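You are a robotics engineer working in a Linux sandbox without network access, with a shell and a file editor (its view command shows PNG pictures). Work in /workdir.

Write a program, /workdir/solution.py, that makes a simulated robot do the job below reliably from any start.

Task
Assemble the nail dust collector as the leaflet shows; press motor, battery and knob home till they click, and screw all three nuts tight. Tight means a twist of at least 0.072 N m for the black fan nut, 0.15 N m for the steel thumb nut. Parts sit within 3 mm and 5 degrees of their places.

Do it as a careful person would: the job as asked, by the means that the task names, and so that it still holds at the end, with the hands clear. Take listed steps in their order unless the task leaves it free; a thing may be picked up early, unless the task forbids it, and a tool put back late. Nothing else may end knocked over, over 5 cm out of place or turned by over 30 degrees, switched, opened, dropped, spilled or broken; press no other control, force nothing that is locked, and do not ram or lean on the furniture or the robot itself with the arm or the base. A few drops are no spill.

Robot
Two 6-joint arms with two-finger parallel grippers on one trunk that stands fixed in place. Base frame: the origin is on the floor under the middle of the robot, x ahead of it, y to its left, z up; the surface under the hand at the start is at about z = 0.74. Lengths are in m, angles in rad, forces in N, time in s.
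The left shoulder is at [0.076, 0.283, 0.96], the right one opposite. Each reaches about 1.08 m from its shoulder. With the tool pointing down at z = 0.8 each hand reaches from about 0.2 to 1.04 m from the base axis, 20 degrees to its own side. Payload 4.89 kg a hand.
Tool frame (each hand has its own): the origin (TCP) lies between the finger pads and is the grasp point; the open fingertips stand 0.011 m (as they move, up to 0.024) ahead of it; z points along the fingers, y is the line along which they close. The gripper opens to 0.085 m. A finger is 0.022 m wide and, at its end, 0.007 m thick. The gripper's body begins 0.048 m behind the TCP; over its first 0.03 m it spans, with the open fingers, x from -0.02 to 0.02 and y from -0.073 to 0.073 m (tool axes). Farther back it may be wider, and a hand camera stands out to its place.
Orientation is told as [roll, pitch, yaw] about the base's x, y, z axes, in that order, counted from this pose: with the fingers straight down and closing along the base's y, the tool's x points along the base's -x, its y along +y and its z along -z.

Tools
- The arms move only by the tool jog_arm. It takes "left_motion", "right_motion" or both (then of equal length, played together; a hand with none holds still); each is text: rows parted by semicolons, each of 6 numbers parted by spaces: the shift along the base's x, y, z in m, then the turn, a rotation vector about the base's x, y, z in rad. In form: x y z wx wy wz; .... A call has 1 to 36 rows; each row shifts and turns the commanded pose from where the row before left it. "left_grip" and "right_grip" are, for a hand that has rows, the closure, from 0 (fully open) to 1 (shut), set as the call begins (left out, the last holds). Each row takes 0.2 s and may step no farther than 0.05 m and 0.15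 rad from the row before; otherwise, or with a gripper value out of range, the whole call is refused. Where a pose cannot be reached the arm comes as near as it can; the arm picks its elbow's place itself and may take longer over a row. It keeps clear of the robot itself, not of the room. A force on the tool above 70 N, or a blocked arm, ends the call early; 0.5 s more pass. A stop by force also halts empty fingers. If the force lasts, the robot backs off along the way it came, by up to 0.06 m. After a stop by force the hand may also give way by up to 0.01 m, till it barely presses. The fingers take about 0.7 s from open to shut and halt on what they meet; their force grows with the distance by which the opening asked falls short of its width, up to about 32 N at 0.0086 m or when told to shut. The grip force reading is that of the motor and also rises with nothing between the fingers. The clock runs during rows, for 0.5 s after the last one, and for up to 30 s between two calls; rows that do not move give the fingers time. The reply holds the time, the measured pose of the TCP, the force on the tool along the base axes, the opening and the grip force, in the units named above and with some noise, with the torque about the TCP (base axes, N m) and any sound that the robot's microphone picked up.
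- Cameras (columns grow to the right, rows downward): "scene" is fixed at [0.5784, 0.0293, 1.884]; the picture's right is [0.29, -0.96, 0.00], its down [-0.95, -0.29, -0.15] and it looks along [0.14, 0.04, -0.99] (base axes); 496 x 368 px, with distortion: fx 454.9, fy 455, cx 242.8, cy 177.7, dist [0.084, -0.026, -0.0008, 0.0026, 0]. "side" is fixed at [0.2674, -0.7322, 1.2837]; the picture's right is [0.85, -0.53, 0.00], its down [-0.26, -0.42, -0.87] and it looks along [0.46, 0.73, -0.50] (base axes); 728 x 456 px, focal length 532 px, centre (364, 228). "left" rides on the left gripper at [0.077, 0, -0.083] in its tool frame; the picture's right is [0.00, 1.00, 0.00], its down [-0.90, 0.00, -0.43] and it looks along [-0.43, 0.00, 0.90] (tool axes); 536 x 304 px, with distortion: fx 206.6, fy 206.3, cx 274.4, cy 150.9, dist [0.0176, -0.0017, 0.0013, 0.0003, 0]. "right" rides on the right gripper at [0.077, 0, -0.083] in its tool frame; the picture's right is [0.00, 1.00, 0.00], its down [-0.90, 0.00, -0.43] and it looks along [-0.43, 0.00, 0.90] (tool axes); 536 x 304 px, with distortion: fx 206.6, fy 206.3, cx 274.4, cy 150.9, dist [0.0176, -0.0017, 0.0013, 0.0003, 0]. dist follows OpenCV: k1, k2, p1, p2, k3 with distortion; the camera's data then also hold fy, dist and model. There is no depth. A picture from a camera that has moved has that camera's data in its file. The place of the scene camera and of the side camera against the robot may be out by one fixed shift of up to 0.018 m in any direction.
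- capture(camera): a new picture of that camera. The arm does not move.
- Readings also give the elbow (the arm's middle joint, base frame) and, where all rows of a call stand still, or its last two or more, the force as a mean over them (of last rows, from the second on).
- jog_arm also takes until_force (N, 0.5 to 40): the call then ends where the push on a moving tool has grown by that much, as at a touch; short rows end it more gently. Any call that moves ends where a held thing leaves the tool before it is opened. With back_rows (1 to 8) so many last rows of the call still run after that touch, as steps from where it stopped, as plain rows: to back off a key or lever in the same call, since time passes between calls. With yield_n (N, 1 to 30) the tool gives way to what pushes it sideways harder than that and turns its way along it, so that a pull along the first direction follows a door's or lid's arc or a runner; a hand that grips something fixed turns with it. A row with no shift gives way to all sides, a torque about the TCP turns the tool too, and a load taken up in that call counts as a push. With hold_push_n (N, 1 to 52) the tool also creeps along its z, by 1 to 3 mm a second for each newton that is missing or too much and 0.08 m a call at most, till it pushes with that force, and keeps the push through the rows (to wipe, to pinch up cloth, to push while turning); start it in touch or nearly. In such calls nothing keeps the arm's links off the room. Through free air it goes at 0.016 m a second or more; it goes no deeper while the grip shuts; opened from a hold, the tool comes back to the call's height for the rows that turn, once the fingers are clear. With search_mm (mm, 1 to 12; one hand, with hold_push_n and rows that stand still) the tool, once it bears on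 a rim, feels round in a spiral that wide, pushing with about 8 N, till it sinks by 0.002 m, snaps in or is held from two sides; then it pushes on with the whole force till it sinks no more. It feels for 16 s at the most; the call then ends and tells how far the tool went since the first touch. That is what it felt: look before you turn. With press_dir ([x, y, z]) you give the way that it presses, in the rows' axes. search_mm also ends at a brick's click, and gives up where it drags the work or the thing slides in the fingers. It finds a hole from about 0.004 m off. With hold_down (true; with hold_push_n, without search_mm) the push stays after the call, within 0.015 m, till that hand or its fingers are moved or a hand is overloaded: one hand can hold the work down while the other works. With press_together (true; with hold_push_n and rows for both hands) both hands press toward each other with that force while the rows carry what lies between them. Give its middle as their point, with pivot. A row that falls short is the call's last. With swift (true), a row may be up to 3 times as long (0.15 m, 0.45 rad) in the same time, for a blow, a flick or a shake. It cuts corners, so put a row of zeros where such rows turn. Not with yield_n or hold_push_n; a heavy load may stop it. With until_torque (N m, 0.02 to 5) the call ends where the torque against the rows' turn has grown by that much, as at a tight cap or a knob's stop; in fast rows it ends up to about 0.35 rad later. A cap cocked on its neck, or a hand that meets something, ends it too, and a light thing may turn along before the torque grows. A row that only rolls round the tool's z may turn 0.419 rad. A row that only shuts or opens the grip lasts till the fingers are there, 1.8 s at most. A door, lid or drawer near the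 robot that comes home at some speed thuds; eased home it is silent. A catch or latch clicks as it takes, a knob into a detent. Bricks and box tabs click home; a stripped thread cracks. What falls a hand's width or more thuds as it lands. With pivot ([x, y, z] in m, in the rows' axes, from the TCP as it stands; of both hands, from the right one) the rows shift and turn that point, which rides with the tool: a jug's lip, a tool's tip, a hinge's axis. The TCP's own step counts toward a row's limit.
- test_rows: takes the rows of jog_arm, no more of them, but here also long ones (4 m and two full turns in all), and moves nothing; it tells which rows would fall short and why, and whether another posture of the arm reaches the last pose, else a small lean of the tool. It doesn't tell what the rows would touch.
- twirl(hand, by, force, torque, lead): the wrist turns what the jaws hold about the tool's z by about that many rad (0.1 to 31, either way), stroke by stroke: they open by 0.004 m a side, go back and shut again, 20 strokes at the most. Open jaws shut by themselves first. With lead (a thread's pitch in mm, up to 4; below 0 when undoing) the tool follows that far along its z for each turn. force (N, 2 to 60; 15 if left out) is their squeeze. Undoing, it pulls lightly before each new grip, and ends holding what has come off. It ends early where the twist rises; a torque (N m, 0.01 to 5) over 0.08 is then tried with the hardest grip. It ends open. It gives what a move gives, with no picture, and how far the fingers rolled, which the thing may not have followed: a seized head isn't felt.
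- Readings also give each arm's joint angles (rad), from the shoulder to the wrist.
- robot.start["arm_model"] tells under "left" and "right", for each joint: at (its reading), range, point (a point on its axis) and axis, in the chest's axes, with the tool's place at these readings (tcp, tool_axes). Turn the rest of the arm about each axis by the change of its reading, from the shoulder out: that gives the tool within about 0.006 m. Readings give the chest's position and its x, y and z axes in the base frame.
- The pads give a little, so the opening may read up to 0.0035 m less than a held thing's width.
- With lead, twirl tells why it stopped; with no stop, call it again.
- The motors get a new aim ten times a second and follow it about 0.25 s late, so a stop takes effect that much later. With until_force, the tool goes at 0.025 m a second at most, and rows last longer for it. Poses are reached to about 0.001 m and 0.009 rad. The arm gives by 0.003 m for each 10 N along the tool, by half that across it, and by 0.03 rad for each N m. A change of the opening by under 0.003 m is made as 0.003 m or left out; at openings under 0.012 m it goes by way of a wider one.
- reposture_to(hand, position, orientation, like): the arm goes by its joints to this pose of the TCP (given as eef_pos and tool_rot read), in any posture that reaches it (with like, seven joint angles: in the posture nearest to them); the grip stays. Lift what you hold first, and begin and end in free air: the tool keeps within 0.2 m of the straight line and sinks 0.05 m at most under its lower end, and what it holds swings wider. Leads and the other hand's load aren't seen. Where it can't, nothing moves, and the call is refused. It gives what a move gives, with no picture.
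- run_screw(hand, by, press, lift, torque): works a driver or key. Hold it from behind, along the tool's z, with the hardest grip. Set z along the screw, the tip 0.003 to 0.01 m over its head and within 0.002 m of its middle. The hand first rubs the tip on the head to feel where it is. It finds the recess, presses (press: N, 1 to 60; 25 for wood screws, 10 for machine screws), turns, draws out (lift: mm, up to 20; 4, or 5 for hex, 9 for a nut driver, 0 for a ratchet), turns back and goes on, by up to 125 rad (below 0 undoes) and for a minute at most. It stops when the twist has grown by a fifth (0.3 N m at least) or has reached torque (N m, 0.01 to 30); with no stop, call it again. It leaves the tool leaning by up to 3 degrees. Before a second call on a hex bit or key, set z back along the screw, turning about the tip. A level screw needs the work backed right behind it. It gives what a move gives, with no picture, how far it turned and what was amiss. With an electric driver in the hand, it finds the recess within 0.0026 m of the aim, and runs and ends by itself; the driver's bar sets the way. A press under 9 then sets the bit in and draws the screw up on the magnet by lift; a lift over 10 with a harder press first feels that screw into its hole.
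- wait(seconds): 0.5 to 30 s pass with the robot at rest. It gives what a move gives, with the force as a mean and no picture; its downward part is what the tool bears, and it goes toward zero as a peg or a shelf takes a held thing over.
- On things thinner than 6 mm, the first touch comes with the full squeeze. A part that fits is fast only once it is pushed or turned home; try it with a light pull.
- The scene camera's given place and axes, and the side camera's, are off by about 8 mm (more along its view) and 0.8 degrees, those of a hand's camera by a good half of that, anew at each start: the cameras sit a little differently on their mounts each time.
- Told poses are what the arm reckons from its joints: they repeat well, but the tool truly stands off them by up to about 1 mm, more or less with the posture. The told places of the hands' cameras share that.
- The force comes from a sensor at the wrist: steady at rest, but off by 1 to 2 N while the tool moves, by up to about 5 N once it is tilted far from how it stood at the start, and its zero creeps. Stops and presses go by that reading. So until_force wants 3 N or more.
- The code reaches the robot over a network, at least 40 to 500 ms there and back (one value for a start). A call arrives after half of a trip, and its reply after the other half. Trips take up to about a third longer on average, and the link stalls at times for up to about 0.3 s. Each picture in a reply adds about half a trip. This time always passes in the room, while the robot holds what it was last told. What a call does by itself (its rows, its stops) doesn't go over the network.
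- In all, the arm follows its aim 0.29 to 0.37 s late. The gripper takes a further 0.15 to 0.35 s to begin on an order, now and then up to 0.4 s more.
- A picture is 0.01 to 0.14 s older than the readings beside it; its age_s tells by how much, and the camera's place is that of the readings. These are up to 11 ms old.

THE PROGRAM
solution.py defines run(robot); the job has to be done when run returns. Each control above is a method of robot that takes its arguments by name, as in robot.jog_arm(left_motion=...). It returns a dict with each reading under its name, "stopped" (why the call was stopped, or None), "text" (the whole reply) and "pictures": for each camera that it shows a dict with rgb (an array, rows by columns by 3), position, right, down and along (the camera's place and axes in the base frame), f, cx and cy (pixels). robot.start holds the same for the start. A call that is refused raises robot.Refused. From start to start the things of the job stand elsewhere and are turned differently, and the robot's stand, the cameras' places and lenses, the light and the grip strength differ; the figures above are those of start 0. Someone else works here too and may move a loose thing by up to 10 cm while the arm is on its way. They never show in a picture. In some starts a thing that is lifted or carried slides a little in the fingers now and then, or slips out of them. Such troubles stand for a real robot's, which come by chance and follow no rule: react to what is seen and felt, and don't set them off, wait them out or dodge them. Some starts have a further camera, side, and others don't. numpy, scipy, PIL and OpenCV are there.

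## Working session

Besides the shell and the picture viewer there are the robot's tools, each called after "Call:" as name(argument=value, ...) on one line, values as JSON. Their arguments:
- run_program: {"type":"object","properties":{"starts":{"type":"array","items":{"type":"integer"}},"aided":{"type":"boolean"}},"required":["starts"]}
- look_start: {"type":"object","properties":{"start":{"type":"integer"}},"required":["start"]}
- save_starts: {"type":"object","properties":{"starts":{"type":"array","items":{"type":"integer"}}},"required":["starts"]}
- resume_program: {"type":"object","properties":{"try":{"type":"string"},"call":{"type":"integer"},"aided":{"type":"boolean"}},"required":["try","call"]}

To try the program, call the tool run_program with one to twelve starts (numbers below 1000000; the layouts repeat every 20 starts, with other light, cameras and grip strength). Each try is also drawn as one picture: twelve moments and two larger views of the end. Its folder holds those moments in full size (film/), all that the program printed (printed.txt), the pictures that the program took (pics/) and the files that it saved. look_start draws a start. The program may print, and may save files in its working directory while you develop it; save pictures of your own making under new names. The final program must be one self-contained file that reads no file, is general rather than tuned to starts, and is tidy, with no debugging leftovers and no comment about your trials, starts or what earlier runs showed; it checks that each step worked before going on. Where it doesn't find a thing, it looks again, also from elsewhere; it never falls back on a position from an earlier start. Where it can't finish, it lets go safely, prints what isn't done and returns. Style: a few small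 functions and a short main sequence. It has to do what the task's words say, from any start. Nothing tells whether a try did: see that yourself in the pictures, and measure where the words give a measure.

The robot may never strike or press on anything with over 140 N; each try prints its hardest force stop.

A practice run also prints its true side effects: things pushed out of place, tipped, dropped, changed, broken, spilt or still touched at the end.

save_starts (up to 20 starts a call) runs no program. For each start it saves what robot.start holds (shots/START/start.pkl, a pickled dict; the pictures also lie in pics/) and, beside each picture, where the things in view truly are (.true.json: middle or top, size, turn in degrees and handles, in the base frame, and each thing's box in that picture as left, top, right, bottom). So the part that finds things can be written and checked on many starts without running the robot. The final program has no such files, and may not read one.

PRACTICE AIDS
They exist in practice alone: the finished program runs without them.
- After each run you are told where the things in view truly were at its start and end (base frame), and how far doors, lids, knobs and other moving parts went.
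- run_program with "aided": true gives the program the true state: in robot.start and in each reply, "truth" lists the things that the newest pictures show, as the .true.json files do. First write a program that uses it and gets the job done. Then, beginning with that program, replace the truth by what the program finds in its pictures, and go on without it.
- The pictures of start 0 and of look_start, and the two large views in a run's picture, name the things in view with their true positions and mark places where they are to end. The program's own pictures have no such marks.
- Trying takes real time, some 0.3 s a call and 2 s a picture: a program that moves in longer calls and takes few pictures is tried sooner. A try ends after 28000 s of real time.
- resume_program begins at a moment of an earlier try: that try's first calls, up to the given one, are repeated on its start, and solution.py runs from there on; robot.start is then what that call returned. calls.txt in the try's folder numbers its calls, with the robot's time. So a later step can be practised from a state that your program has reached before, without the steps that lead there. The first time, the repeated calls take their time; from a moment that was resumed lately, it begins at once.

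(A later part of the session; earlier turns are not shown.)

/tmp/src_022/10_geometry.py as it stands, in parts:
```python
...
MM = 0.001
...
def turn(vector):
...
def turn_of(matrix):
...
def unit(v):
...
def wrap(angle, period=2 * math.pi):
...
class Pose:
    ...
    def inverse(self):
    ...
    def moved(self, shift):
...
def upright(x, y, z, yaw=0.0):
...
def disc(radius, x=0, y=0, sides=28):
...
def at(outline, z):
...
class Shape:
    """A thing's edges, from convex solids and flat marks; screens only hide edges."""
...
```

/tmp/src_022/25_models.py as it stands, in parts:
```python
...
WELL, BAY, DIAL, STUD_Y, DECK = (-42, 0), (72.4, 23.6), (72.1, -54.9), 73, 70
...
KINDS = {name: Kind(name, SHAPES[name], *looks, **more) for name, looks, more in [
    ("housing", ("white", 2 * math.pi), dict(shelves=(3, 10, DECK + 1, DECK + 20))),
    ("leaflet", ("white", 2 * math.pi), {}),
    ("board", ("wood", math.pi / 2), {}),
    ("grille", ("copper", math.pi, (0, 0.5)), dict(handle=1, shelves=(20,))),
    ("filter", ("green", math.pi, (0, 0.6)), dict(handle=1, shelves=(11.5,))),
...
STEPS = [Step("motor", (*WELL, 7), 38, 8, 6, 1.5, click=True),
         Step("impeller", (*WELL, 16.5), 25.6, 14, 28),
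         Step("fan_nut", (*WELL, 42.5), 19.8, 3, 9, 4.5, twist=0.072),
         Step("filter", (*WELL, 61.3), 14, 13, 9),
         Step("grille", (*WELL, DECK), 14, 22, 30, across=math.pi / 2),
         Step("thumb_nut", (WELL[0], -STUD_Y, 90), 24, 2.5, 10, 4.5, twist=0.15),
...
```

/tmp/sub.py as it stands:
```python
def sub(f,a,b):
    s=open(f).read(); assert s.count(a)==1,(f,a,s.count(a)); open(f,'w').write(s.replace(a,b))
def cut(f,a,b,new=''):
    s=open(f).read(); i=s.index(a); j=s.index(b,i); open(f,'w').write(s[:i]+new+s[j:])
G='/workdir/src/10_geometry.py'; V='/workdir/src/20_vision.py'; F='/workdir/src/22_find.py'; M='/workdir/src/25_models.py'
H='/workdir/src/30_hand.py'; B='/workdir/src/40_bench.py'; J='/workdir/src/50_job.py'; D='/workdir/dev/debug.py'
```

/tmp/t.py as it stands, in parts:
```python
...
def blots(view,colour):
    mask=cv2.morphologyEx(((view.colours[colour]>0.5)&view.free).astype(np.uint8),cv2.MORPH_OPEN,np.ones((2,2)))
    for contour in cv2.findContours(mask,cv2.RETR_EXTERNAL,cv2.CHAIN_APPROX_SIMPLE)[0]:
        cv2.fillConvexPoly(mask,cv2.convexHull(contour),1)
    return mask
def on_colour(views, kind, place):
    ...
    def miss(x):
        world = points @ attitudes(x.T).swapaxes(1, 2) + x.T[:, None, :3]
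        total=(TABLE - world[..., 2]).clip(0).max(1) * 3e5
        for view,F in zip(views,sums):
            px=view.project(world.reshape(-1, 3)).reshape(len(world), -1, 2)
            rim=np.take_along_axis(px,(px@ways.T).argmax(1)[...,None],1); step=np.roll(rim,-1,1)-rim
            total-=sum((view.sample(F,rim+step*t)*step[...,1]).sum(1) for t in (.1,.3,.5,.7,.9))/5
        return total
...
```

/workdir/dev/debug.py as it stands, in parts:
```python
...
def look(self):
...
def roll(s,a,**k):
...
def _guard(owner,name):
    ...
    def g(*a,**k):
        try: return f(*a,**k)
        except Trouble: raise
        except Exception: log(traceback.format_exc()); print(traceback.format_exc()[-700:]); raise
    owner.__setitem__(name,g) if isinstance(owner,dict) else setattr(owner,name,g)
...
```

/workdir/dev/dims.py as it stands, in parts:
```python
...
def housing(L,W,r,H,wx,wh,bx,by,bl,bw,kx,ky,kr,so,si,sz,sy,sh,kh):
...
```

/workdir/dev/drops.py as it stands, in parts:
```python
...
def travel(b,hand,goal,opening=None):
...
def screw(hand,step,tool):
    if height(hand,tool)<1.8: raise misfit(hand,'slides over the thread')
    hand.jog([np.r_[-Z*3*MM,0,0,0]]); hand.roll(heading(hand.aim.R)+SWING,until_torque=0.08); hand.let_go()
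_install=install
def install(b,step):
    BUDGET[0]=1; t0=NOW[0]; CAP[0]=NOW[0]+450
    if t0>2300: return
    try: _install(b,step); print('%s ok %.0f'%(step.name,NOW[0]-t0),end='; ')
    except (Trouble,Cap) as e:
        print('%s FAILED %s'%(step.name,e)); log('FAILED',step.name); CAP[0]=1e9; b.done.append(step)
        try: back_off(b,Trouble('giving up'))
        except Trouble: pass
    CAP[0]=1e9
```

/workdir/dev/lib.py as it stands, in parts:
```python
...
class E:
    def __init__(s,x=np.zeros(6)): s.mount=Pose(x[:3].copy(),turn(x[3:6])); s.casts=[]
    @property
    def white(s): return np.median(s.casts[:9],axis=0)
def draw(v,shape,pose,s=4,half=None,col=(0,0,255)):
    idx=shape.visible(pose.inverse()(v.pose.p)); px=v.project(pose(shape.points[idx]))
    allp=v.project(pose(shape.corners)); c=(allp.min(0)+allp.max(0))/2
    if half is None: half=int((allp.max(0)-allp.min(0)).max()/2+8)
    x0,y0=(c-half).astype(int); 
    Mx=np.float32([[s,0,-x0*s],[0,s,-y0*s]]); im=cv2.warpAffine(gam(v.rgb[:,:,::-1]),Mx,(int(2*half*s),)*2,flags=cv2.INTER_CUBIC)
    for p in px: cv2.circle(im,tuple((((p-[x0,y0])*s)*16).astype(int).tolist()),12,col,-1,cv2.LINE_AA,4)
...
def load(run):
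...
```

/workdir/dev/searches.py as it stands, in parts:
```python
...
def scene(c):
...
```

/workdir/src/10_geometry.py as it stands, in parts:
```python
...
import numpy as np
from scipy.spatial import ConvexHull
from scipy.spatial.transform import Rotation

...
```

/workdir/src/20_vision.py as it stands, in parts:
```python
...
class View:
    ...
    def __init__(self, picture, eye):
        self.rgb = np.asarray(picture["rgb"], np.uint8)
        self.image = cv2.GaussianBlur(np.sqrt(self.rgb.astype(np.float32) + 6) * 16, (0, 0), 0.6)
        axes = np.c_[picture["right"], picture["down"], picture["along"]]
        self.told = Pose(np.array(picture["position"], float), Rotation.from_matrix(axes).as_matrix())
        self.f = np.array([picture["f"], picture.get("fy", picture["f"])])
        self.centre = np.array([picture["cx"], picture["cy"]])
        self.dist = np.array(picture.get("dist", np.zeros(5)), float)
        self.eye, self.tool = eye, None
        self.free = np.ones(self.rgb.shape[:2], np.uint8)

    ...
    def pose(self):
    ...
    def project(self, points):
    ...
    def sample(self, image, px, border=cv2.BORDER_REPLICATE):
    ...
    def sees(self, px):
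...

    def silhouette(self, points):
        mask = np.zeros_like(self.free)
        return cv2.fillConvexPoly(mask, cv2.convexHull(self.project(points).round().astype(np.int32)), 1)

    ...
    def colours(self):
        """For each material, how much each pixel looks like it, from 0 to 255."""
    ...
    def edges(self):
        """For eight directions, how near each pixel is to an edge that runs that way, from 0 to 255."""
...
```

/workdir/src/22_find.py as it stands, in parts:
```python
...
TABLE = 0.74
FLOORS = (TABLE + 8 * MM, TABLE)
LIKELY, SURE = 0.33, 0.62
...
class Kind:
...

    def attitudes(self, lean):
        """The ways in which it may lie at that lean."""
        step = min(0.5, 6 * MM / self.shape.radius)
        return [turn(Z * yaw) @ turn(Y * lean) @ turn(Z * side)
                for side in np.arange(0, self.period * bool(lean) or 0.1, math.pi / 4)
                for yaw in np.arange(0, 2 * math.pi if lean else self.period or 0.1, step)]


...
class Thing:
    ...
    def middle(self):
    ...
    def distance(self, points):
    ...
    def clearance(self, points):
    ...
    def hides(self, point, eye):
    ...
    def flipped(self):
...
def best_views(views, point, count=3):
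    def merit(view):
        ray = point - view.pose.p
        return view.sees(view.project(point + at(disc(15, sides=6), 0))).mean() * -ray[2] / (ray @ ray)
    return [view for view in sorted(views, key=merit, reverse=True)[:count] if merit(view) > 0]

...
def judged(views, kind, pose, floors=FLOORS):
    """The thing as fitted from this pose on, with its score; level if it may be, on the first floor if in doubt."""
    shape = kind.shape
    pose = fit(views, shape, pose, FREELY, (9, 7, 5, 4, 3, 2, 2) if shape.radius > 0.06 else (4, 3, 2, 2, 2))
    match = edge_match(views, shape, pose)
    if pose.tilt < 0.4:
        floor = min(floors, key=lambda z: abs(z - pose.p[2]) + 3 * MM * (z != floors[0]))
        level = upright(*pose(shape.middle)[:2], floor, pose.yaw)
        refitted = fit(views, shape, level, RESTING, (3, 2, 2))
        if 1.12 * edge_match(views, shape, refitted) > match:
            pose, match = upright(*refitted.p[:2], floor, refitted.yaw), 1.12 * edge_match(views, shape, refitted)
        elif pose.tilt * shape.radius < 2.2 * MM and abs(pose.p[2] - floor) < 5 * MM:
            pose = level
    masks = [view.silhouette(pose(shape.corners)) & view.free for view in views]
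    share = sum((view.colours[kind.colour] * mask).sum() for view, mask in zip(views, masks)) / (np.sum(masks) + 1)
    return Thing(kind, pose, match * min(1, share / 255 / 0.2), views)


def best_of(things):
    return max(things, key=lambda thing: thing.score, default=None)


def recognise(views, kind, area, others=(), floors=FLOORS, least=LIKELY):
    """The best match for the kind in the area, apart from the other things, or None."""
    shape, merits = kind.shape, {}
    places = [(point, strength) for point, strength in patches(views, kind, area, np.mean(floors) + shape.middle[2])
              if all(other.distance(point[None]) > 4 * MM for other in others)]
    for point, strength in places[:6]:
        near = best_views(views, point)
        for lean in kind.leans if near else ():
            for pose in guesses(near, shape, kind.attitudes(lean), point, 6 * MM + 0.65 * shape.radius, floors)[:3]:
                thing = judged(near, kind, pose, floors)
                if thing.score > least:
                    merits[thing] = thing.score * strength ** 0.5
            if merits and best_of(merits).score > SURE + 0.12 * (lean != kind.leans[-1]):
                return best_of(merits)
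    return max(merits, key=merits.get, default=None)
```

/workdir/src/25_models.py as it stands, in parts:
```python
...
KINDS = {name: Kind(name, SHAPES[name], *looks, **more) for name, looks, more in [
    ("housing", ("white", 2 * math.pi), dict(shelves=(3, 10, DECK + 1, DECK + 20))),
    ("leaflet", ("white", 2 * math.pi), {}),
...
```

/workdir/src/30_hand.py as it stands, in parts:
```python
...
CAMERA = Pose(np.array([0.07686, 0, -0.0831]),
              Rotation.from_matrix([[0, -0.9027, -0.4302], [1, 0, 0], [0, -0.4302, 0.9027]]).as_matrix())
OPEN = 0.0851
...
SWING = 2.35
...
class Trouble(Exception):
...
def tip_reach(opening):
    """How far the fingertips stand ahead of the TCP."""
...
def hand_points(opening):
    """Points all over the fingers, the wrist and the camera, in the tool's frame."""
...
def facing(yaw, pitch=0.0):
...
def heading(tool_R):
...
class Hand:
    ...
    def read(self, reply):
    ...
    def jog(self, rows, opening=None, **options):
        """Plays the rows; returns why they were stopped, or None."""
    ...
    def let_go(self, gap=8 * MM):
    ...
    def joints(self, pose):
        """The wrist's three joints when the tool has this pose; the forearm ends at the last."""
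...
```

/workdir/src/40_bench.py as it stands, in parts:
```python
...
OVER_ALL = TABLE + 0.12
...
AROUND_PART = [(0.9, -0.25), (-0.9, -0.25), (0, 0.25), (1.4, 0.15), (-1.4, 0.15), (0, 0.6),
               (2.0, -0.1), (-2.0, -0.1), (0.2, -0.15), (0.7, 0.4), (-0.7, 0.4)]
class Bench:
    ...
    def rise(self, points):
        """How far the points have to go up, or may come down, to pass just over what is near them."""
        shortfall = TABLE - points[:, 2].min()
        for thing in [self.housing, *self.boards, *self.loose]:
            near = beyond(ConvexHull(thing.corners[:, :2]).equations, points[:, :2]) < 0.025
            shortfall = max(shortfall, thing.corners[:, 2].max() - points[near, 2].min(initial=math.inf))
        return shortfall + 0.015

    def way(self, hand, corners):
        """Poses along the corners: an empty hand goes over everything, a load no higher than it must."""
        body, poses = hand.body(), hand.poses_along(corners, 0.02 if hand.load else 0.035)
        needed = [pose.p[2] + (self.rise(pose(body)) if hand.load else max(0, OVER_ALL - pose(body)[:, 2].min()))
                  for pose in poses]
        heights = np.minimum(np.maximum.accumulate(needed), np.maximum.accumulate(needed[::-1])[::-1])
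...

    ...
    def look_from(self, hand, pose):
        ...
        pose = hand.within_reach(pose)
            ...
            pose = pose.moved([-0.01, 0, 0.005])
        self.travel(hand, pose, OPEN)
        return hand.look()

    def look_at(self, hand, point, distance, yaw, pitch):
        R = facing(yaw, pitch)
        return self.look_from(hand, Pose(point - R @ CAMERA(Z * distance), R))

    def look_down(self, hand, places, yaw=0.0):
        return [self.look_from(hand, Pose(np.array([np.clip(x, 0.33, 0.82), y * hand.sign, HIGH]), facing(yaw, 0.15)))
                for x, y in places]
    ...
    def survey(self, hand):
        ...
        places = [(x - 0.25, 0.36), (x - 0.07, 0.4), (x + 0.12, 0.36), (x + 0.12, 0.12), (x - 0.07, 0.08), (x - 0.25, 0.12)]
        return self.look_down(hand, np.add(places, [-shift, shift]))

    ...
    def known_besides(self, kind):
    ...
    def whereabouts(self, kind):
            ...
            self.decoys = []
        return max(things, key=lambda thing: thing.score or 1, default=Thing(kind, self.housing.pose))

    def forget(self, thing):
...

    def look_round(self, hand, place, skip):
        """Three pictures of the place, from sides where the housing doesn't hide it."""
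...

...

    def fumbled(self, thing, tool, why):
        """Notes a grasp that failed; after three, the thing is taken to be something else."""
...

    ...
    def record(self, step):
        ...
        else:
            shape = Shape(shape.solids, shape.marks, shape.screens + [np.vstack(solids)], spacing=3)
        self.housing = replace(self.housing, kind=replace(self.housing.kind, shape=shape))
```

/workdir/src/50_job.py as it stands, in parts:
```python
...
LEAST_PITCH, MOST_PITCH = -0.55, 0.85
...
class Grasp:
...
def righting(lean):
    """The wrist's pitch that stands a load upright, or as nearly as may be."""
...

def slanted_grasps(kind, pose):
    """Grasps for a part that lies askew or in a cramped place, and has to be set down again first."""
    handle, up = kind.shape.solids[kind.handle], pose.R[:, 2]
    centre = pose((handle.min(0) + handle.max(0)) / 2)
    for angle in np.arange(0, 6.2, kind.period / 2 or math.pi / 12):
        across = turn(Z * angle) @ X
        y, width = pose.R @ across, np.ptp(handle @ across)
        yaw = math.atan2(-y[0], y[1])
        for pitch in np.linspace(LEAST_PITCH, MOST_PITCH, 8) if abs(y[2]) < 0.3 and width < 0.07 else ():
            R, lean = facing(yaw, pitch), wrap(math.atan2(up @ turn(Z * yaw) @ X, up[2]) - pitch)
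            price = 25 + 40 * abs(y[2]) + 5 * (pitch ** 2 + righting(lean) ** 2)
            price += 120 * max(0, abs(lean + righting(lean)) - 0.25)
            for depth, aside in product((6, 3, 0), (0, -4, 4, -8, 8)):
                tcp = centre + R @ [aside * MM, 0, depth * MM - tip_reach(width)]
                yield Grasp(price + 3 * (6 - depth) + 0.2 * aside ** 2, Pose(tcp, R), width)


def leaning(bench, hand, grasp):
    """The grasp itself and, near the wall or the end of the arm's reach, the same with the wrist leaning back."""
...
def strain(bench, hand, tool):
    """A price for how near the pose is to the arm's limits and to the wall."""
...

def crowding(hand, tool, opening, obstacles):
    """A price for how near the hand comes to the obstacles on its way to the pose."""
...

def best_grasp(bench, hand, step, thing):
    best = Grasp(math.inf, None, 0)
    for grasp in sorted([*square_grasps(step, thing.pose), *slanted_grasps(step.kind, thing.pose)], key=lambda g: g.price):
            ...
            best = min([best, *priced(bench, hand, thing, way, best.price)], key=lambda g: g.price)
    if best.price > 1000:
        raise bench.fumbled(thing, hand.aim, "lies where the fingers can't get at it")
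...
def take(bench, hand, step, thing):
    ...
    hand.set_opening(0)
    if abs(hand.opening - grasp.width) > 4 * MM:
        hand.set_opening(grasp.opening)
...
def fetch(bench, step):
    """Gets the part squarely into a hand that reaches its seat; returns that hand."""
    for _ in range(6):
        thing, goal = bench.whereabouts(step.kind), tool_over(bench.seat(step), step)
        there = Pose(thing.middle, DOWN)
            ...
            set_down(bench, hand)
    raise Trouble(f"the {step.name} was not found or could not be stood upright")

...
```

```bash
cd /workdir; cat > /tmp/a.py <<'E'
import pickle,numpy as np
np.set_printoptions(suppress=True,precision=2,linewidth=170)
O=pickle.load(open('/tmp/f0.pkl','rb'))+pickle.load(open('/tmp/f1.pkl','rb'))
def feats(o):
    F=o['F']; ok=(F[:,3]>.6)&(F[:,4]<.3)
    if not ok.any(): return [o['score'],0,0,0,0,0,0]
    G=F[ok]; return [o['score'],ok.sum(),G[:,0].min(),G[:,1].mean(),G[:,1].min(),G[:,2].mean(),(G[:,1]-G[:,2]).mean()]
print('score nviews minmatch share minshare ring contrast')
for name in ('fan_nut','thumb_nut','knob','motor','battery'):
    T=np.array([feats(o) for o in O if o['name']==name and o['err']<.004]); N=np.array([feats(o) for o in O if o['name']==name and o['err']>.02 and o['score']>.4])
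    print(name,len(T),len(N))
    for q in (0,3,10,50): print('  true',q,np.percentile(T,q,axis=0))
    if len(N):
        for q in (100,97,90,50,25): print('  false',q,np.percentile(N,q,axis=0))
E
./py /tmp/a.py
```

```text
score nviews minmatch share minshare ring contrast
fan_nut 138 324
  true 0 [0.32 0.   0.   0.   0.   0.   0.  ]
  true 3 [0.38 0.   0.   0.   0.   0.   0.  ]
  true 10 [0.48 1.7  0.29 0.66 0.57 0.   0.51]
  true 50 [0.64 3.   0.51 0.83 0.79 0.   0.81]
  false 100 [0.64 3.   0.64 0.89 0.89 0.53 0.73]
  false 97 [0.59 3.   0.58 0.8  0.77 0.24 0.64]
  false 90 [0.55 3.   0.45 0.72 0.66 0.18 0.53]
  false 50 [0.45 0.   0.   0.   0.   0.   0.  ]
  false 25 [0.42 0.   0.   0.   0.   0.   0.  ]
thumb_nut 82 38
  true 0 [0.39 2.   0.16 0.23 0.12 0.   0.22]
  true 3 [0.48 3.   0.27 0.26 0.22 0.   0.24]
  true 10 [0.53 3.   0.38 0.29 0.26 0.   0.29]
  true 50 [0.65 3.   0.49 0.39 0.33 0.05 0.35]
  false 100 [0.61 3.   0.52 0.55 0.55 0.46 0.24]
  false 97 [0.6  2.78 0.51 0.35 0.35 0.31 0.14]
  false 90 [0.54 1.   0.49 0.29 0.29 0.27 0.06]
  false 50 [0.44 0.   0.   0.   0.   0.   0.  ]
  false 25 [0.42 0.   0.   0.   0.   0.   0.  ]
knob 34 4
  true 0 [0.53 3.   0.3  0.42 0.11 0.   0.42]
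  true 3 [0.53 3.   0.33 0.43 0.29 0.   0.43]
  true 10 [0.55 3.   0.38 0.57 0.47 0.   0.57]
  true 50 [0.64 3.   0.45 0.92 0.87 0.   0.92]
  false 100 [0.45 1.   0.34 0.   0.   0.   0.  ]
  false 97 [0.45 1.   0.34 0.   0.   0.   0.  ]
  false 90 [0.44 1.   0.33 0.   0.   0.   0.  ]
  false 50 [0.41 0.5  0.17 0.   0.   0.   0.  ]
  false 25 [0.41 0.   0.   0.   0.   0.   0.  ]
motor 58 10
  true 0 [0.26 2.   0.2  0.09 0.05 0.   0.06]
  true 3 [0.37 2.   0.31 0.14 0.12 0.   0.08]
  true 10 [0.49 3.   0.36 0.18 0.16 0.   0.11]
  true 50 [0.62 3.   0.52 0.3  0.24 0.01 0.26]
  false 100 [0.55 3.   0.55 0.36 0.36 0.19 0.25]
  false 97 [0.53 2.46 0.53 0.35 0.35 0.19 0.24]
  false 90 [0.48 1.2  0.48 0.35 0.35 0.18 0.24]
  false 50 [0.42 0.5  0.19 0.08 0.08 0.05 0.  ]
  false 25 [0.41 0.   0.   0.   0.   0.   0.  ]
battery 14 10
  true 0 [0.57 3.   0.36 0.59 0.28 0.02 0.49]
  true 3 [0.59 3.   0.44 0.62 0.36 0.02 0.52]
  true 10 [0.63 3.   0.56 0.68 0.51 0.03 0.59]
  true 50 [0.78 3.   0.66 0.82 0.73 0.08 0.76]
  false 100 [0.6 0.  0.  0.  0.  0.  0. ]
  false 97 [0.59 0.   0.   0.   0.   0.   0.  ]
  false 90 [0.58 0.   0.   0.   0.   0.   0.  ]
  false 50 [0.45 0.   0.   0.   0.   0.   0.  ]
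  false 25 [0.42 0.   0.   0.   0.   0.   0.  ]
```

```bash
cd /workdir; cat >> /tmp/a.py <<'E'
C=pickle.load(open('/tmp/searches.pkl','rb'))
print()
for o in O:
    f=feats(o); c=C[o['i']]
    if o['name']=='fan_nut' and (o['err']<.004 and f[6]<.55 or o['err']>.02 and f[6]*o['score']>.22): print('TRUE ' if o['err']<.004 else 'false',c['run'][1:3]+c['run'][-2:],c['n'],(o['local']*1e3).round(),'t%.0f'%np.degrees(o['tilt']),np.array(f),'hid',o['F'][:,4])
E
./py /tmp/a.py | sed -n '/^$/,$p' | sort | cut -c1-150
```

```text
TRUE  1726 104 [-87. -47.  17.] t0 [0.45 2.   0.36 0.68 0.54 0.26 0.41] hid [0.11 0.68 0.25]
TRUE  1726 110 [-88. -47.  10.] t0 [0.38 2.   0.16 0.76 0.7  0.48 0.28] hid [0.   0.21 1.  ]
TRUE  1726 68 [-87. -46.  15.] t0 [0.47 3.   0.27 0.89 0.83 0.36 0.53] hid [0.14 0.   0.  ]
TRUE  1726 74 [-87. -47.  15.] t0 [0.56 3.   0.41 0.81 0.66 0.37 0.43] hid [0.   0.14 0.  ]
TRUE  1731 74 [-133.    1.    7.] t0 [0.57 3.   0.4  0.54 0.16 0.13 0.42] hid [0. 0. 0.]
TRUE  1733 114 [-142.  -18.    7.] t0 [0.53 2.   0.46 0.56 0.19 0.1  0.46] hid [0.   0.   0.71]
TRUE  1733 90 [-143.  -17.    7.] t0 [0.53 2.   0.46 0.55 0.19 0.09 0.46] hid [0.   0.   0.68]
TRUE  1733 99 [-142.  -17.    7.] t0 [0.53 2.   0.51 0.54 0.18 0.09 0.46] hid [0.   0.   0.71]
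TRUE  1734 118 [-86.  37.  17.] t0 [0.5 0.  0.  0.  0.  0.  0. ] hid [0.46 0.46 0.75]
TRUE  1734 74 [-88.  38.  16.] t18 [0.48 3.   0.42 0.69 0.68 0.16 0.52] hid [0.25 0.25 0.14]
TRUE  1734 80 [-87.  36.  17.] t0 [0.51 0.   0.   0.   0.   0.   0.  ] hid [0.43 0.43 0.39]
TRUE  1734 80 [-88.  38.  10.] t0 [0.48 0.   0.   0.   0.   0.   0.  ] hid [0.61 0.57 0.39]
TRUE  1734 85 [-88.  38.  10.] t0 [0.51 0.   0.   0.   0.   0.   0.  ] hid [0.57 0.57 0.36]
TRUE  1734 85 [-88.  38.  17.] t0 [0.5  1.   0.31 0.71 0.71 0.22 0.49] hid [0.39 0.39 0.29]
TRUE  1739 62 [-90. -21.  22.] t33 [0.35 0.   0.   0.   0.   0.   0.  ] hid [0.43 0.93 0.36]
TRUE  1739 65 [-90. -18.  20.] t93 [0.52 0.   0.   0.   0.   0.   0.  ] hid [0.61 0.64 0.57]
false 1721 62 [ -8. -51.  19.] t91 [0.47 1.   0.43 0.75 0.75 0.22 0.53] hid [0.61 0.89 0.07]
false 1721 71 [  0. -50.  23.] t90 [0.45 1.   0.54 0.72 0.72 0.14 0.58] hid [0.61 0.89 0.  ]
false 1724 141 [ -0. -50.  20.] t96 [0.37 1.   0.38 0.77 0.77 0.14 0.64] hid [0.61 0.5  0.07]
false 1724 141 [-78. -51.  20.] t87 [0.45 1.   0.62 0.77 0.77 0.2  0.57] hid [0.5  0.54 0.  ]
false 1724 141 [-80. -51.  12.] t92 [0.43 1.   0.58 0.87 0.87 0.22 0.65] hid [0.5  0.57 0.  ]
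false 1724 147 [  4. -49.  19.] t84 [0.47 3.   0.29 0.75 0.71 0.15 0.6 ] hid [0.07 0.   0.  ]
false 1724 147 [  5. -51.  12.] t82 [0.58 3.   0.5  0.75 0.71 0.16 0.6 ] hid [0.18 0.07 0.07]
false 1724 147 [-88. -49.  20.] t94 [0.54 3.   0.34 0.74 0.72 0.09 0.65] hid [0.   0.04 0.  ]
false 1724 147 [-88. -51.  11.] t97 [0.59 3.   0.43 0.77 0.75 0.11 0.66] hid [0.11 0.14 0.11]
false 1724 147 [62. -0. 74.] t89 [0.46 3.   0.38 0.61 0.43 0.12 0.49] hid [0.21 0.21 0.21]
false 1724 153 [-126.   59.   19.] t90 [0.37 1.   0.37 0.86 0.86 0.24 0.62] hid [1.   0.   0.79]
false 1724 174 [  2. -51.  15.] t96 [0.48 3.   0.28 0.65 0.61 0.14 0.51] hid [0.21 0.14 0.11]
false 1724 174 [-90. -51.  18.] t91 [0.41 3.   0.24 0.71 0.57 0.1  0.62] hid [0.18 0.   0.07]
false 1726 65 [  6. -51.  10.] t87 [0.44 3.   0.33 0.75 0.68 0.17 0.58] hid [0.04 0.   0.  ]
false 1733 114 [54. -1. 81.] t84 [0.57 1.   0.57 0.47 0.47 0.   0.47] hid [0. 0. 0.]
false 1733 120 [-88. -49.  22.] t88 [0.42 2.   0.29 0.66 0.6  0.09 0.57] hid [0.07 0.   0.  ]
false 1733 120 [-89. -48.  12.] t90 [0.49 2.   0.45 0.63 0.59 0.09 0.54] hid [0.14 0.   0.  ]
false 1733 120 [64.  2. 78.] t107 [0.5  2.   0.43 0.77 0.7  0.13 0.65] hid [0.07 0.07 0.07]
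false 1733 120 [67.  6. 94.] t106 [0.45 2.   0.42 0.71 0.64 0.11 0.59] hid [0. 0. 0.]
false 1733 120 [73.  4. 82.] t84 [0.43 2.   0.36 0.74 0.67 0.18 0.57] hid [0. 0. 0.]
false 1733 90 [  5. -50.  13.] t76 [0.42 3.   0.37 0.83 0.74 0.19 0.64] hid [0.21 0.21 0.04]
false 1733 90 [54.  0. 81.] t89 [0.59 1.   0.59 0.5  0.5  0.   0.5 ] hid [0. 0. 0.]
false 1733 93 [-87. -50.  20.] t79 [0.52 3.   0.32 0.72 0.66 0.13 0.58] hid [0.14 0.07 0.07]
false 1733 93 [-89. -51.  10.] t97 [0.56 3.   0.42 0.74 0.66 0.13 0.61] hid [0.29 0.18 0.21]
false 1733 99 [54. -0. 80.] t93 [0.6 1.  0.6 0.5 0.5 0.  0.5] hid [0. 0. 0.]
false 1734 115 [ 99. -63. 101.] t33 [0.52 1.   0.52 0.78 0.78 0.09 0.69] hid [0. 0. 0.]
false 1734 115 [106. -68.  99.] t86 [0.48 1.   0.48 0.82 0.82 0.09 0.73] hid [0. 0. 0.]
false 1734 115 [125. -80.  82.] t32 [0.47 1.   0.47 0.81 0.81 0.11 0.7 ] hid [0. 0. 0.]
false 1734 74 [  6. -50.  10.] t88 [0.45 3.   0.33 0.64 0.58 0.14 0.5 ] hid [0.04 0.   0.04]
false 1734 74 [-85. -49.  20.] t83 [0.53 3.   0.35 0.73 0.62 0.12 0.61] hid [0.04 0.07 0.  ]
false 1734 74 [-89. -51.  10.] t100 [0.48 2.   0.39 0.76 0.7  0.11 0.65] hid [0.14 0.39 0.14]
false 1734 91 [  6. -50.  12.] t107 [0.4  3.   0.34 0.71 0.67 0.16 0.55] hid [0.18 0.07 0.11]
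false 1734 97 [ 94. -61. 100.] t34 [0.59 1.   0.59 0.58 0.58 0.   0.58] hid [0. 0. 0.]
false 1734 97 [ 99. -65. 100.] t87 [0.39 1.   0.39 0.64 0.64 0.02 0.63] hid [0. 0. 0.]
false 1734 97 [-90. -52.  12.] t98 [0.38 3.   0.28 0.68 0.65 0.09 0.59] hid [0.29 0.25 0.21]
false 1739 65 [  6. -50.   8.] t88 [0.37 3.   0.11 0.88 0.78 0.18 0.7 ] hid [0.07 0.   0.04]
false 1739 65 [ -2. -49.  19.] t105 [0.46 3.   0.41 0.84 0.78 0.24 0.6 ] hid [0.   0.07 0.  ]
false 1739 65 [-85. -48.  19.] t93 [0.4  3.   0.32 0.81 0.77 0.14 0.66] hid [0.11 0.11 0.  ]
false 2264 59 [ -7. -49.  19.] t95 [0.57 3.   0.34 0.71 0.68 0.24 0.47] hid [0.18 0.07 0.07]
false 2264 59 [-88. -49.  18.] t96 [0.57 3.   0.4  0.74 0.71 0.12 0.61] hid [0.04 0.   0.  ]
false 2264 59 [-90. -51.  10.] t97 [0.64 3.   0.46 0.74 0.71 0.14 0.61] hid [0.25 0.14 0.11]
false 2264 59 [68. -1. 96.] t93 [0.53 3.   0.4  0.53 0.39 0.09 0.44] hid [0. 0. 0.]
false 2264 86 [-78. -51.  21.] t89 [0.38 2.   0.39 0.71 0.65 0.11 0.6 ] hid [0.11 1.   0.  ]
false 2585 59 [-88. -49.  18.] t95 [0.52 3.   0.35 0.73 0.64 0.12 0.61] hid [0. 0. 0.]
false 2585 59 [-88. -50.  12.] t94 [0.57 3.   0.42 0.74 0.64 0.14 0.6 ] hid [0.11 0.   0.  ]
false 2585 62 [  4. -51.  14.] t91 [0.41 1.   0.59 0.78 0.78 0.14 0.64] hid [0.93 0.43 0.  ]
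false 2585 62 [-69. -51.  12.] t89 [0.41 1.   0.38 0.77 0.77 0.22 0.55] hid [0.5  0.36 0.25]
false 2585 83 [-88. -49.  13.] t69 [0.45 3.   0.34 0.66 0.57 0.06 0.6 ] hid [0.14 0.07 0.11]
```

```bash
cd /workdir; sed -i 's/view.colours\[colour\]>0.5/view.colours[colour]>127/; s/px=view.project(world.reshape(-1, 3)).reshape(len(world), -1, 2)/px=view.project(world.reshape(-1, 3)).reshape(len(world), -1, 2).clip(0,np.array(view.free.shape[::-1])-1)/' /tmp/t.py; export OMP_NUM_THREADS=1 OPENBLAS_NUM_THREADS=1; (./py /tmp/t.py impeller > /tmp/c0.txt 2>&1 & ./py /tmp/t.py grille filter pad > /tmp/c1.txt 2>&1; wait); cat /tmp/c0.txt /tmp/c1.txt | sed 's/  */ /g'
```

```text
20 impeller 47 true z62 t31 | rough [-0.3 -0.3 0.2] t32 s0.32 | fit [-0. -0.2 0.1] t31 s0.59 cpu2
20 impeller 50 true z62 t31 | rough [0.1 0.1 1.9] t32 s0.39 | fit [ 0.3 -0. 0.9] t32 s0.60 cpu2
21 impeller 47 true z20 t8 | rough [ 0.9 -0.1 2.7] t7 s0.37 | fit [-0.3 0.3 -0.4] t8 s0.63 cpu2
22 impeller 58 true z20 t8 | rough [ 0.9 -0.8 0.4] t8 s0.33 | fit [-0.1 -0.7 -0.3] t8 s0.62 cpu2
23 impeller 64 true z49 t124 | rough [ 5.5 10.2 -0.9] t56 s0.21 | fit [ 6.6 10.4 0.5] t57 s0.21 cpu2
23 impeller 67 true z49 t124 | rough [0.9 4.5 0.3] t52 s0.28 | fit [-0.4 3.4 1.4] t128 s0.26 cpu2
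24 impeller 56 true z60 t68 | rough [ 0.6 -0.3 0.4] t69 s0.38 | fit [-0.2 0.1 0.2] t68 s0.54 cpu2
24 impeller 59 true z60 t68 | rough [1.8 1.2 0.2] t70 s0.24 | fit [-0.3 0.2 0.4] t68 s0.50 cpu2
26 impeller 47 true z21 t0 | rough [ 1.3 -0.5 0.4] t1 s0.37 | fit [ 0.1 -0.3 -0.6] t0 s0.70 cpu2
30 impeller 95 true z21 t0 | rough [ 1.5 -1.3 0.3] t1 s0.38 | fit [ 0.2 -0.8 -0.6] t0 s0.71 cpu2
31 impeller 47 true z19 t7 | rough [0.6 0.2 1.6] t5 s0.29 | fit [-0.4 -0.1 -0.2] t6 s0.56 cpu2
33 impeller 58 true z62 t32 | rough [-0.3 0.3 1. ] t34 s0.35 | fit [-0.7 0.6 0.3] t32 s0.59 cpu2
33 impeller 61 true z62 t32 | rough [-0.7 0.6 2.6] t33 s0.42 | fit [-0.4 0.6 1. ] t33 s0.62 cpu2
34 impeller 47 true z21 t0 | rough [ 1.6 -0.1 0.1] t3 s0.35 | fit [-0. -0.5 -0.6] t0 s0.74 cpu2
39 impeller 47 true z21 t0 | rough [ 1.1 -0.8 1.9] t4 s0.35 | fit [-0.6 -1.5 -0.6] t0 s0.69 cpu2
20 filter 130 true z89 t12 | rough [ 1.3 0.8 -2.5] t15 s0.45 | fit [ 0.4 -0.7 -0.6] t13 s0.72 cpu1
20 grille 163 true z98 t7 | rough [-2. 2.7 4.7] t12 s1.77 | fit [ -1.6 2.6 -73.5] t0 s0.24 cpu1
20 grille 166 true z98 t7 | rough [ 5.8 -10.5 3.1] t16 s2.18 | fit [ 6.3 -11.2 -73.5] t0 s0.21 cpu1
21 filter 129 true z20 t0 | rough [1.2 0. 0. ] t1 s0.66 | fit [-0.6 -0.2 -0.2] t0 s0.81 cpu1
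21 grille 144 true z81 t14 | rough [0.5 0.9 1.5] t13 s0.78 | fit [-0.2 0.2 -0.7] t14 s0.67 cpu1
22 filter 84 true z50 t32 | rough [-0.8 -0.2 2.4] t33 s0.81 | fit [ 1.2 -1.4 0.7] t33 s0.60 cpu1
22 filter 87 true z50 t32 | rough [-3.3 0. 2.7] t31 s0.74 | fit [ 1.1 -1.1 0.7] t33 s0.62 cpu1
22 grille 106 true z62 t24 | rough [-5.6 8.1 24.5] t20 s0.67 | fit [ -5.9 10.9 -37.5] t0 s0.27 cpu1
24 filter 190 true z63 t33 | rough [-3.2 0.2 3.1] t31 s0.50 | fit [-0.4 0.9 0.3] t33 s0.64 cpu1
24 filter 193 true z63 t33 | rough [-5.5 2.2 2.3] t33 s0.79 | fit [-0.1 0.4 -0.1] t33 s0.65 cpu1
24 grille 212 true z58 t25 | rough [-2.4 2.6 6.2] t24 s0.61 | fit [-0.5 -0.3 -0.6] t25 s0.61 cpu1
24 grille 215 true z58 t25 | rough [-0.7 -0.1 1.9] t24 s1.14 | fit [-1. -0.2 0. ] t25 s0.59 cpu1
24 pad 275 true z22 t0 | rough [-0.4 -0. 5.9] t6 s0.24 | fit [-0.7 -0.2 0.4] t0 s0.58 cpu1
26 filter 120 true z78 t5 | rough [-0.7 -0.9 1.7] t5 s0.60 | fit [-0.5 -0.7 0.4] t5 s0.73 cpu1
26 grille 135 true z96 t6 | rough [2.1 1.6 4.1] t7 s0.89 | fit [-0. -0.2 -0.6] t6 s0.66 cpu1
30 filter 188 true z20 t0 | rough [-2.1 -0. 7.6] t5 s0.62 | fit [ 0.1 -0.7 -0.2] t0 s0.77 cpu1
30 grille 220 true z87 t0 | rough [-4.6 0.6 3. ] t15 s1.95 | fit [-2.3 0.7 3.6] t9 s0.28 cpu1
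30 grille 223 true z87 t0 | rough [-2. 0.5 3.6] t3 s1.07 | fit [-1. -0.3 -0.9] t0 s0.62 cpu1
31 filter 93 true z54 t36 | rough [-3.6 -1.2 3.8] t32 s1.10 | fit [ 0.2 -0.5 -0.4] t36 s0.66 cpu1
31 filter 96 true z54 t36 | rough [-3.9 0.6 2.4] t35 s0.79 | fit [ 0.2 -0.4 -0.5] t37 s0.64 cpu1
31 grille 115 true z108 t19 | rough [0. 0.3 2.3] t18 s1.03 | fit [-0.6 -0.2 -0.5] t19 s0.58 cpu1
33 filter 150 true z82 t37 | rough [0.6 1.6 1.5] t37 s0.65 | fit [ 0.6 0.6 -0.2] t38 s0.54 cpu1
34 filter 135 true z20 t0 | rough [-7.9 -0.4 12.1] t11 s0.70 | fit [-5.3 -0.3 -0.2] t0 s0.58 cpu1
34 filter 138 true z20 t0 | rough [-7. 1.2 4.4] t4 s0.68 | fit [-5.4 -0.5 -0.2] t0 s0.57 cpu1
34 grille 153 true z59 t19 | rough [0.7 1.1 1.4] t19 s1.19 | fit [ 0. 0.6 -0.2] t20 s0.60 cpu1
```

```bash
cd /workdir; python3 - <<'E'
exec(open('/tmp/sub.py').read())
sub(G,'from scipy.spatial import ConvexHull\n','from scipy.optimize import differential_evolution\nfrom scipy.spatial import ConvexHull\n')
sub(V,'self.eye, self.tool = eye, None\n','self.eye, self.tool, self.screen = eye, None, None\n')
sub(V,'''    def silhouette(self''','''    def shows(self, point):
        """Whether the point is in view past the screen, a thing that may stand in the way."""
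        return not (self.screen and self.screen.hides(point, self.pose.p))

    def silhouette(self''')
sub(F,'''    @property
    def corners(self):
        return self.pose(self.kind.shape.corners)
''','''    @property
    def corners(self):
        return self.pose(self.kind.shape.corners)

    @property
    def top(self):
        return self.corners[:, 2].max()
''')
sub(F,'''        return view.sees(view.project(point + at(disc(15, sides=6), 0))).mean() * -ray[2] / (ray @ ray)
''','''        in_picture = view.sees(view.project(point + at(disc(15, sides=6), 0))).mean()
        return view.shows(point) * in_picture * -ray[2] / (ray @ ray)
''')
cut(F,'    masks = [view.silhouette','\n\ndef best_of','''    thing = Thing(kind, pose, views=views)
    masks = [view.silhouette(thing.corners) & view.free for view in views]
    share = sum((view.colours[kind.colour] * mask).sum() for view, mask in zip(views, masks)) / (np.sum(masks) + 1) / 255
    witnesses = sum(view.shows(thing.middle + Z * (thing.top - thing.middle[2]) / 2) for view in views)
    return replace(thing, score=match * min(1, share / 0.2) * min(1, 0.7 * witnesses))
''')
sub(F,'''    return max(merits, key=merits.get, default=None)
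''','''    return max(merits, key=merits.get, default=None)


def blots(view, colour):
    """Where the picture has the colour, with each patch filled out to its convex outline."""
    mask = cv2.morphologyEx(np.uint8(view.colours[colour] > 127) & view.free, cv2.MORPH_OPEN, np.ones((2, 2)))
    for contour in cv2.findContours(mask, cv2.RETR_EXTERNAL, cv2.CHAIN_APPROX_SIMPLE)[0]:
        cv2.fillConvexPoly(mask, cv2.convexHull(contour), 1)
    return mask


def enclosed(view, row_sums, clouds):
    """For each cloud of points, the sum over the pixels within its outline, from running sums along the rows."""
    px = view.project(clouds.reshape(-1, 3)).reshape(len(clouds), -1, 2).clip(0, view.free.shape[::-1])
    rim = np.take_along_axis(px, (px @ disc(1, sides=16).T).argmax(1)[..., None], 1)
    sides = np.roll(rim, -1, 1) - rim
    return sum(view.sample(row_sums, rim + sides * t) * sides[..., 1] for t in np.arange(0.1, 1, 0.2)).sum(1) / 5


def tumbled(views, kind, area):
    """A large part at any height and tilt: its outline is first laid over its colour, then fitted to the edges."""
    shape = kind.shape
    points = shape.corners[ConvexHull(shape.corners).vertices] - shape.middle
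    gains = [np.cumsum((blots(view, kind.colour) - 0.4) * view.free, 1, np.float32) for view in views]

    def attitude(angles):
        return turn(angles * [1, 1, 0]) @ turn(angles * Z)

    def miss(x):
        clouds = points @ attitude(x[3:].T).swapaxes(1, 2) + x[:3].T[:, None]
        return 3e5 * (TABLE - clouds[..., 2]).clip(0).max(1) - sum(enclosed(*pair, clouds) for pair in zip(views, gains))

    bounds = [*area.T, (TABLE, TABLE + 0.13), (-1.6, 1.6), (-1.6, 1.6), (-3.2, 3.2)]
    x = differential_evolution(miss, bounds, strategy="currenttobest1bin", maxiter=150, popsize=25, tol=0,
                               recombination=0.9, seed=0, polish=False, updating="deferred", vectorized=True).x
    yaws = np.arange(0, kind.period, 0.11) if kind.period < 1 else (0, math.pi / 2)
    turns = [attitude(x[3:]) @ turn(X * flip) @ turn(Z * yaw) for flip, yaw in product((0, math.pi), yaws)]
    best = best_of(judged(views, kind, Pose(x[:3] - R @ shape.middle, R)) for R in turns)
    return best_of([best, judged(views, kind, best.pose)])
''')
sub(F,'''    def attitudes(self, lean):''','''    @property
    def large(self):
        return self.shape.radius > 0.045

    def attitudes(self, lean):''')
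sub(M,'shelves=(3, 10, DECK + 1, DECK + 20)','shelves=(3, 10, 28, DECK + 1, DECK + 20)')
# bench
sub(B,'thing.corners[:, 2].max() - points[near','thing.top - points[near')
sub(B,'''        needed = [pose.p[2] + (self.rise(pose(body)) if hand.load else max(0, OVER_ALL - pose(body)[:, 2].min()))
''','''        over_all = max([OVER_ALL, *(thing.top + 0.015 for thing in self.loose)])
        needed = [pose.p[2] + (self.rise(pose(body)) if hand.load else max(0, over_all - pose(body)[:, 2].min()))
''')
sub(B,'''        self.travel(hand, pose, OPEN)
        return hand.look()
''','''        self.travel(hand, pose, OPEN)
        return hand.look()

    def screened(self, views):
        """The pictures, marked as taken with the housing standing where it does."""
        for view in views:
            view.screen = self.housing
        return views
''')
sub(B,'return self.look_down(hand, np.add(places, [-shift, shift]))','return self.screened(self.look_down(hand, np.add(places, [-shift, shift])))')
sub(B,'default=Thing(kind, self.housing.pose))','default=Thing(kind, self.housing.pose.moved(Z * DECK * MM)))')
cut(B,'    def look_round(','    def fumbled(','''    def look_round(self, hand, thing, skip):
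        """Three pictures of the thing's place, from sides where the housing doesn't hide it."""
        for z in (0.08, 0.11) if thing.kind.large and thing.middle[2] > TABLE + 0.05 else (0.015, 0.045, 0.11):
            point = np.r_[thing.middle[:2], TABLE + z]
            sides = [how for how in AROUND_PART if not self.housing.hides(point, point - facing(*how) @ CAMERA.R[:, 2])]
            if len(sides) > 2:
                break
        return self.screened([self.look_at(hand, point, 0.23, *sides[(3 * skip + i) % len(sides)]) for i in range(3)])

    def fallen(self, views, thing, place):
        """Yields matches for a small part that may have fallen on or into something near the place."""
        kind = thing.kind
        others = self.known_besides(kind) + [Thing(kind, self.seat(step)) for step in self.done if step.kind is kind]
        for host in (self.housing, *self.loose):
            for shelf in host.kind.shelves if host.distance(place[None]) < (0 if thing.score else 0.05) else ():
                yield recognise(views, kind, [host.corners.min(0), host.corners.max(0)],
                                [other for other in others if other is not host], [host.pose.p[2] + shelf * MM], 0.45)

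    def search(self, views, thing):
        """The thing where it was or near there: on the table, or else on or in something that stands there."""
        kind, place, step = thing.kind, np.r_[thing.middle[:2], TABLE + 4 * MM], STEPS[len(self.done)]
        area, seat = place[:2] + [[-0.15], [0.15]], self.seat(step).moved(Z * step.rests * MM)
        floors = FLOORS if any(board.distance(place[None]) < 0 for board in self.boards) else FLOORS[::-1]
        found = judged(views, kind, thing.pose, floors)
        if found.score < SURE:
            found = best_of([found, recognise(views, kind, area, [self.housing, *self.known_besides(kind)], floors)])
        if found.score < SURE and kind.large:
            found = best_of([found, tumbled(views, kind, area)])
        elif found.score < 0.45:
            found = best_of([found, judged(views, kind, seat), *self.fallen(views, thing, place)])
        turned_over = kind.two_faced and not thing.score and found.pose.R[:, 2] @ thing.pose.R[:, 2] < -0.1
        return found.flipped() if turned_over else found

    def inspect(self, hand, thing):
        """Looks at a loose thing from close by; returns it as it lies now, or None."""
        self.forget(thing)
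        misses, guess = len(self.fumbles), thing
        for _ in range(4):
            seen = self.search(self.look_round(hand, guess, misses), guess)
            if seen.score < LIKELY:
                misses, guess = misses + 1, thing
            elif math.dist(seen.middle[:2], guess.middle[:2]) > 0.03:
                guess = replace(seen, score=thing.score)
            else:
                self.loose.append(seen)
                return seen
        self.decoys += [thing] * bool(thing.score)
        return None

''')
sub(F,'return max(things, key=lambda thing: thing.score, default=None)','return max(filter(None, things), key=lambda thing: thing.score, default=None)')
sub(B,'''            shape = Shape(shape.solids, shape.marks, shape.screens + [np.vstack(solids)], spacing=3)
''','''            handle = solids.pop(step.kind.handle)
            shape = Shape(shape.solids, shape.marks, [*shape.screens, handle, *([np.vstack(solids)] if solids else [])], 3)
''')
# grasps
cut(J,'def slanted_grasps','def leaning','''def slanted_grasps(kind, pose):
    """Grasps for a part that lies askew or in a cramped place, and has to be set down again first."""
    handle, up = kind.shape.solids[kind.handle], pose.R[:, 2]
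    centre = pose((handle.min(0) + handle.max(0)) / 2)
    by_its_sides = [(pose.R @ turn(Z * angle) @ X, 25) for angle in np.arange(0, 6.2, kind.period / 2 or math.pi / 12)]
    anyhow = [(y, 300) for y in unit(at(disc(1, sides=24), 0))]
    for y, base in by_its_sides + anyhow:
        yaw, width = math.atan2(-y[0], y[1]), np.ptp(pose(handle) @ y)
        for pitch in np.linspace(LEAST_PITCH, MOST_PITCH, 8) if abs(y[2]) < 0.3 and width < 0.07 else ():
            R, lean = facing(yaw, pitch), wrap(math.atan2(up @ turn(Z * yaw) @ X, up[2]) - pitch)
            price = base + 40 * abs(y[2]) + 5 * (pitch ** 2 + righting(lean) ** 2)
            price += 120 * max(0, abs(lean + righting(lean)) - 0.25)
            for depth, aside in product((6, 3, 0), (0, -4, 4, -8, 8, -12, 12)):
                tcp = centre + R @ [aside * MM, 0, depth * MM - tip_reach(width)]
                yield Grasp(price + 3 * (6 - depth) + 0.2 * aside ** 2 + 150 * (abs(aside) > 8), Pose(tcp, R), width)


''')
cut(J,'def crowding','def best_grasp','''def tightness(room, wanted):
    """A price for having less room than is wanted; an overlap rules the pose out."""
    return 100 * max(0, wanted - room) / MM + 1000 * (room < -MM)


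def crowding(hand, tool, opening, obstacles):
    """A price for how near the hand comes to the obstacles on its way to the pose."""
    points = np.vstack([tool(hand_points(opening)), hand.joints(tool) - Z * 0.07])
    points = np.vstack([points - tool.R[:, 2] * back for back in (0, 0.02, 0.045)])
    rooms = [obstacle.clearance(points) for obstacle in obstacles]
    return sum(0.15 * (10 - room / MM) ** 2 + tightness(room, 1.2 * MM) for room in rooms)


def priced(bench, hand, thing, grasp, limit):
    """The grasp with a wide and with a narrow opening, at its whole price, if that may be under the limit."""
    tool, shut = grasp.tool, grasp.tool(hand_points(round(grasp.width, 3)))
    price = grasp.price + strain(bench, hand, tool) + tightness(shut[:, 2].min() - TABLE, 1.2 * MM)
    price += sum(40 for failed in bench.fumbles
                 if math.dist(failed.p, tool.p) < 5 * MM and np.linalg.norm(turn_of(failed.R.T @ tool.R)) < 0.5)
    obstacles = [other for other in bench.fixtures + bench.loose
                 if other is not thing and other.distance(tool.p[None]) < 0.25]
    for gap, extra in ((16 * MM, 0), (8 * MM, 4)) if price < limit else ():
        opening = round(min(grasp.width + gap, OPEN), 3)
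        extra += tightness(thing.clearance(tool(hand_points(opening))), 0.5 * MM)
        yield replace(grasp, price=price + extra + crowding(hand, tool, opening, obstacles), opening=opening)


''')
sub(J,'best = Grasp(math.inf, None, 0)','best = Grasp(1000, None, 0)')
sub(J,'if best.price > 1000:','if not best.tool:')
sub(J,'if abs(hand.opening - grasp.width) > 4 * MM:','if not (grasp.width - 4 * MM if grasp.square else 0.6 * grasp.width) < hand.opening < grasp.width + 4 * MM:')
sub(J,'''    for _ in range(6):
        thing, goal''','''    for _ in range(9):
        thing, goal''')
sub(J,'raise Trouble(f"the {step.name} was not found or','raise RuntimeError(f"the {step.name} was not found or')
sub('/workdir/dev/drops.py','except (Trouble,Cap) as e','except (Trouble,Cap,RuntimeError) as e')
sub('/workdir/dev/drops.py',"hand.jog([np.r_[-Z*3*MM,0,0,0]]); hand.roll(heading(hand.aim.R)+SWING,until_torque=0.08); hand.let_go()","hand.roll(heading(hand.aim.R)+SWING,until_torque=0.08,hold_push_n=10,yield_n=2); hand.let_go()")
sub(D,'except Trouble: raise\n','except (Trouble,RuntimeError): raise\n')
E
./mk dev/debug.py; cat > /tmp/e.py <<'E'
import lib
from searches import *
import time
C=pickle.load(open('/tmp/searches.pkl','rb')); out={}
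rng=np.random.default_rng(0)
def good(c):
    t=c['true']; return t and np.linalg.norm(c['old'][0]-t['centre'])<.005+np.ptp(KINDS[c['name']].shape.corners[:,2])/2 and c['old'][2]>.5
sel=[i for i,c in enumerate(C) if c['drop'] or not good(c) or rng.random()<.15]
if len(sys.argv)>2: sel=[i for i in sel if C[i]['name'] in sys.argv[2:]]
for i in sel[int(sys.argv[1])::2]:
    c=C[i]; b,vs=scene(c); kind=KINDS[c['name']]; b.screened(vs); b.done+=[STEPS[0]]*(c['k']-1-len(b.done)); t0=time.process_time()
    r=b.search(vs,Thing(kind,upright(*c['guess'][:2],.748),0 if c['drop'] else .5))
    out[i]=dict(middle=r.middle,pose=(r.pose.p,r.pose.R),score=r.score,cpu=time.process_time()-t0,H=(b.housing.pose.p,b.housing.pose.R))
pickle.dump(out,open('/tmp/e%s.pkl'%sys.argv[1],'wb'))
E
cat > /tmp/es.py <<'E'
from lib import *
import collections
C=pickle.load(open('/tmp/searches.pkl','rb')); O={**pickle.load(open('/tmp/e0.pkl','rb')),**pickle.load(open('/tmp/e1.pkl','rb'))}; N=collections.Counter()
for i in sorted(O):
    c,o=C[i],O[i]; t=c['true']; H=Pose(*o['H']).inverse(); tilt=np.degrees(Pose(*o['pose']).tilt)
    near=t and np.linalg.norm(t['centre'][:2]-c['guess'][:2])<.15; err=np.linalg.norm(o['middle']-t['centre']) if t else 1
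    res='none' if o['score']<LIKELY else 'ok' if err<.005 else 'rough' if err<.015 else 'false'
    N[c['name'],'here' if near else 'away',res]+=1
    if res!='ok' and (near or res!='none'): print(i,c['run'][1:3]+c['run'][-2:],c['n'],c['name'],'D'*c['drop'],res,'true',t and '%s t%d'%((H(t['centre'])*1e3).round(),t['tilt']),'got',(H(o['middle'])*1e3).round(),'t%.0f s%.2f'%(tilt,o['score']),'look',(H(c['guess'])*1e3).round())
print(sorted(N.items())); print('cpu',np.percentile([o['cpu'] for o in O.values()],[50,90,100]))
E
export OMP_NUM_THREADS=1 OPENBLAS_NUM_THREADS=1; (./py /tmp/e.py 0 > /tmp/c0.txt 2>&1 & ./py /tmp/e.py 1 > /tmp/c1.txt 2>&1; wait); cat /tmp/c0.txt /tmp/c1.txt; ./py /tmp/es.py | sed 's/  */ /g; s/\.\]/]/g; s/\. / /g'
```

```text
Still running in the background as job /tmp/bash_jobs.1000/b1577eaf67b6 (pid 17506).
```

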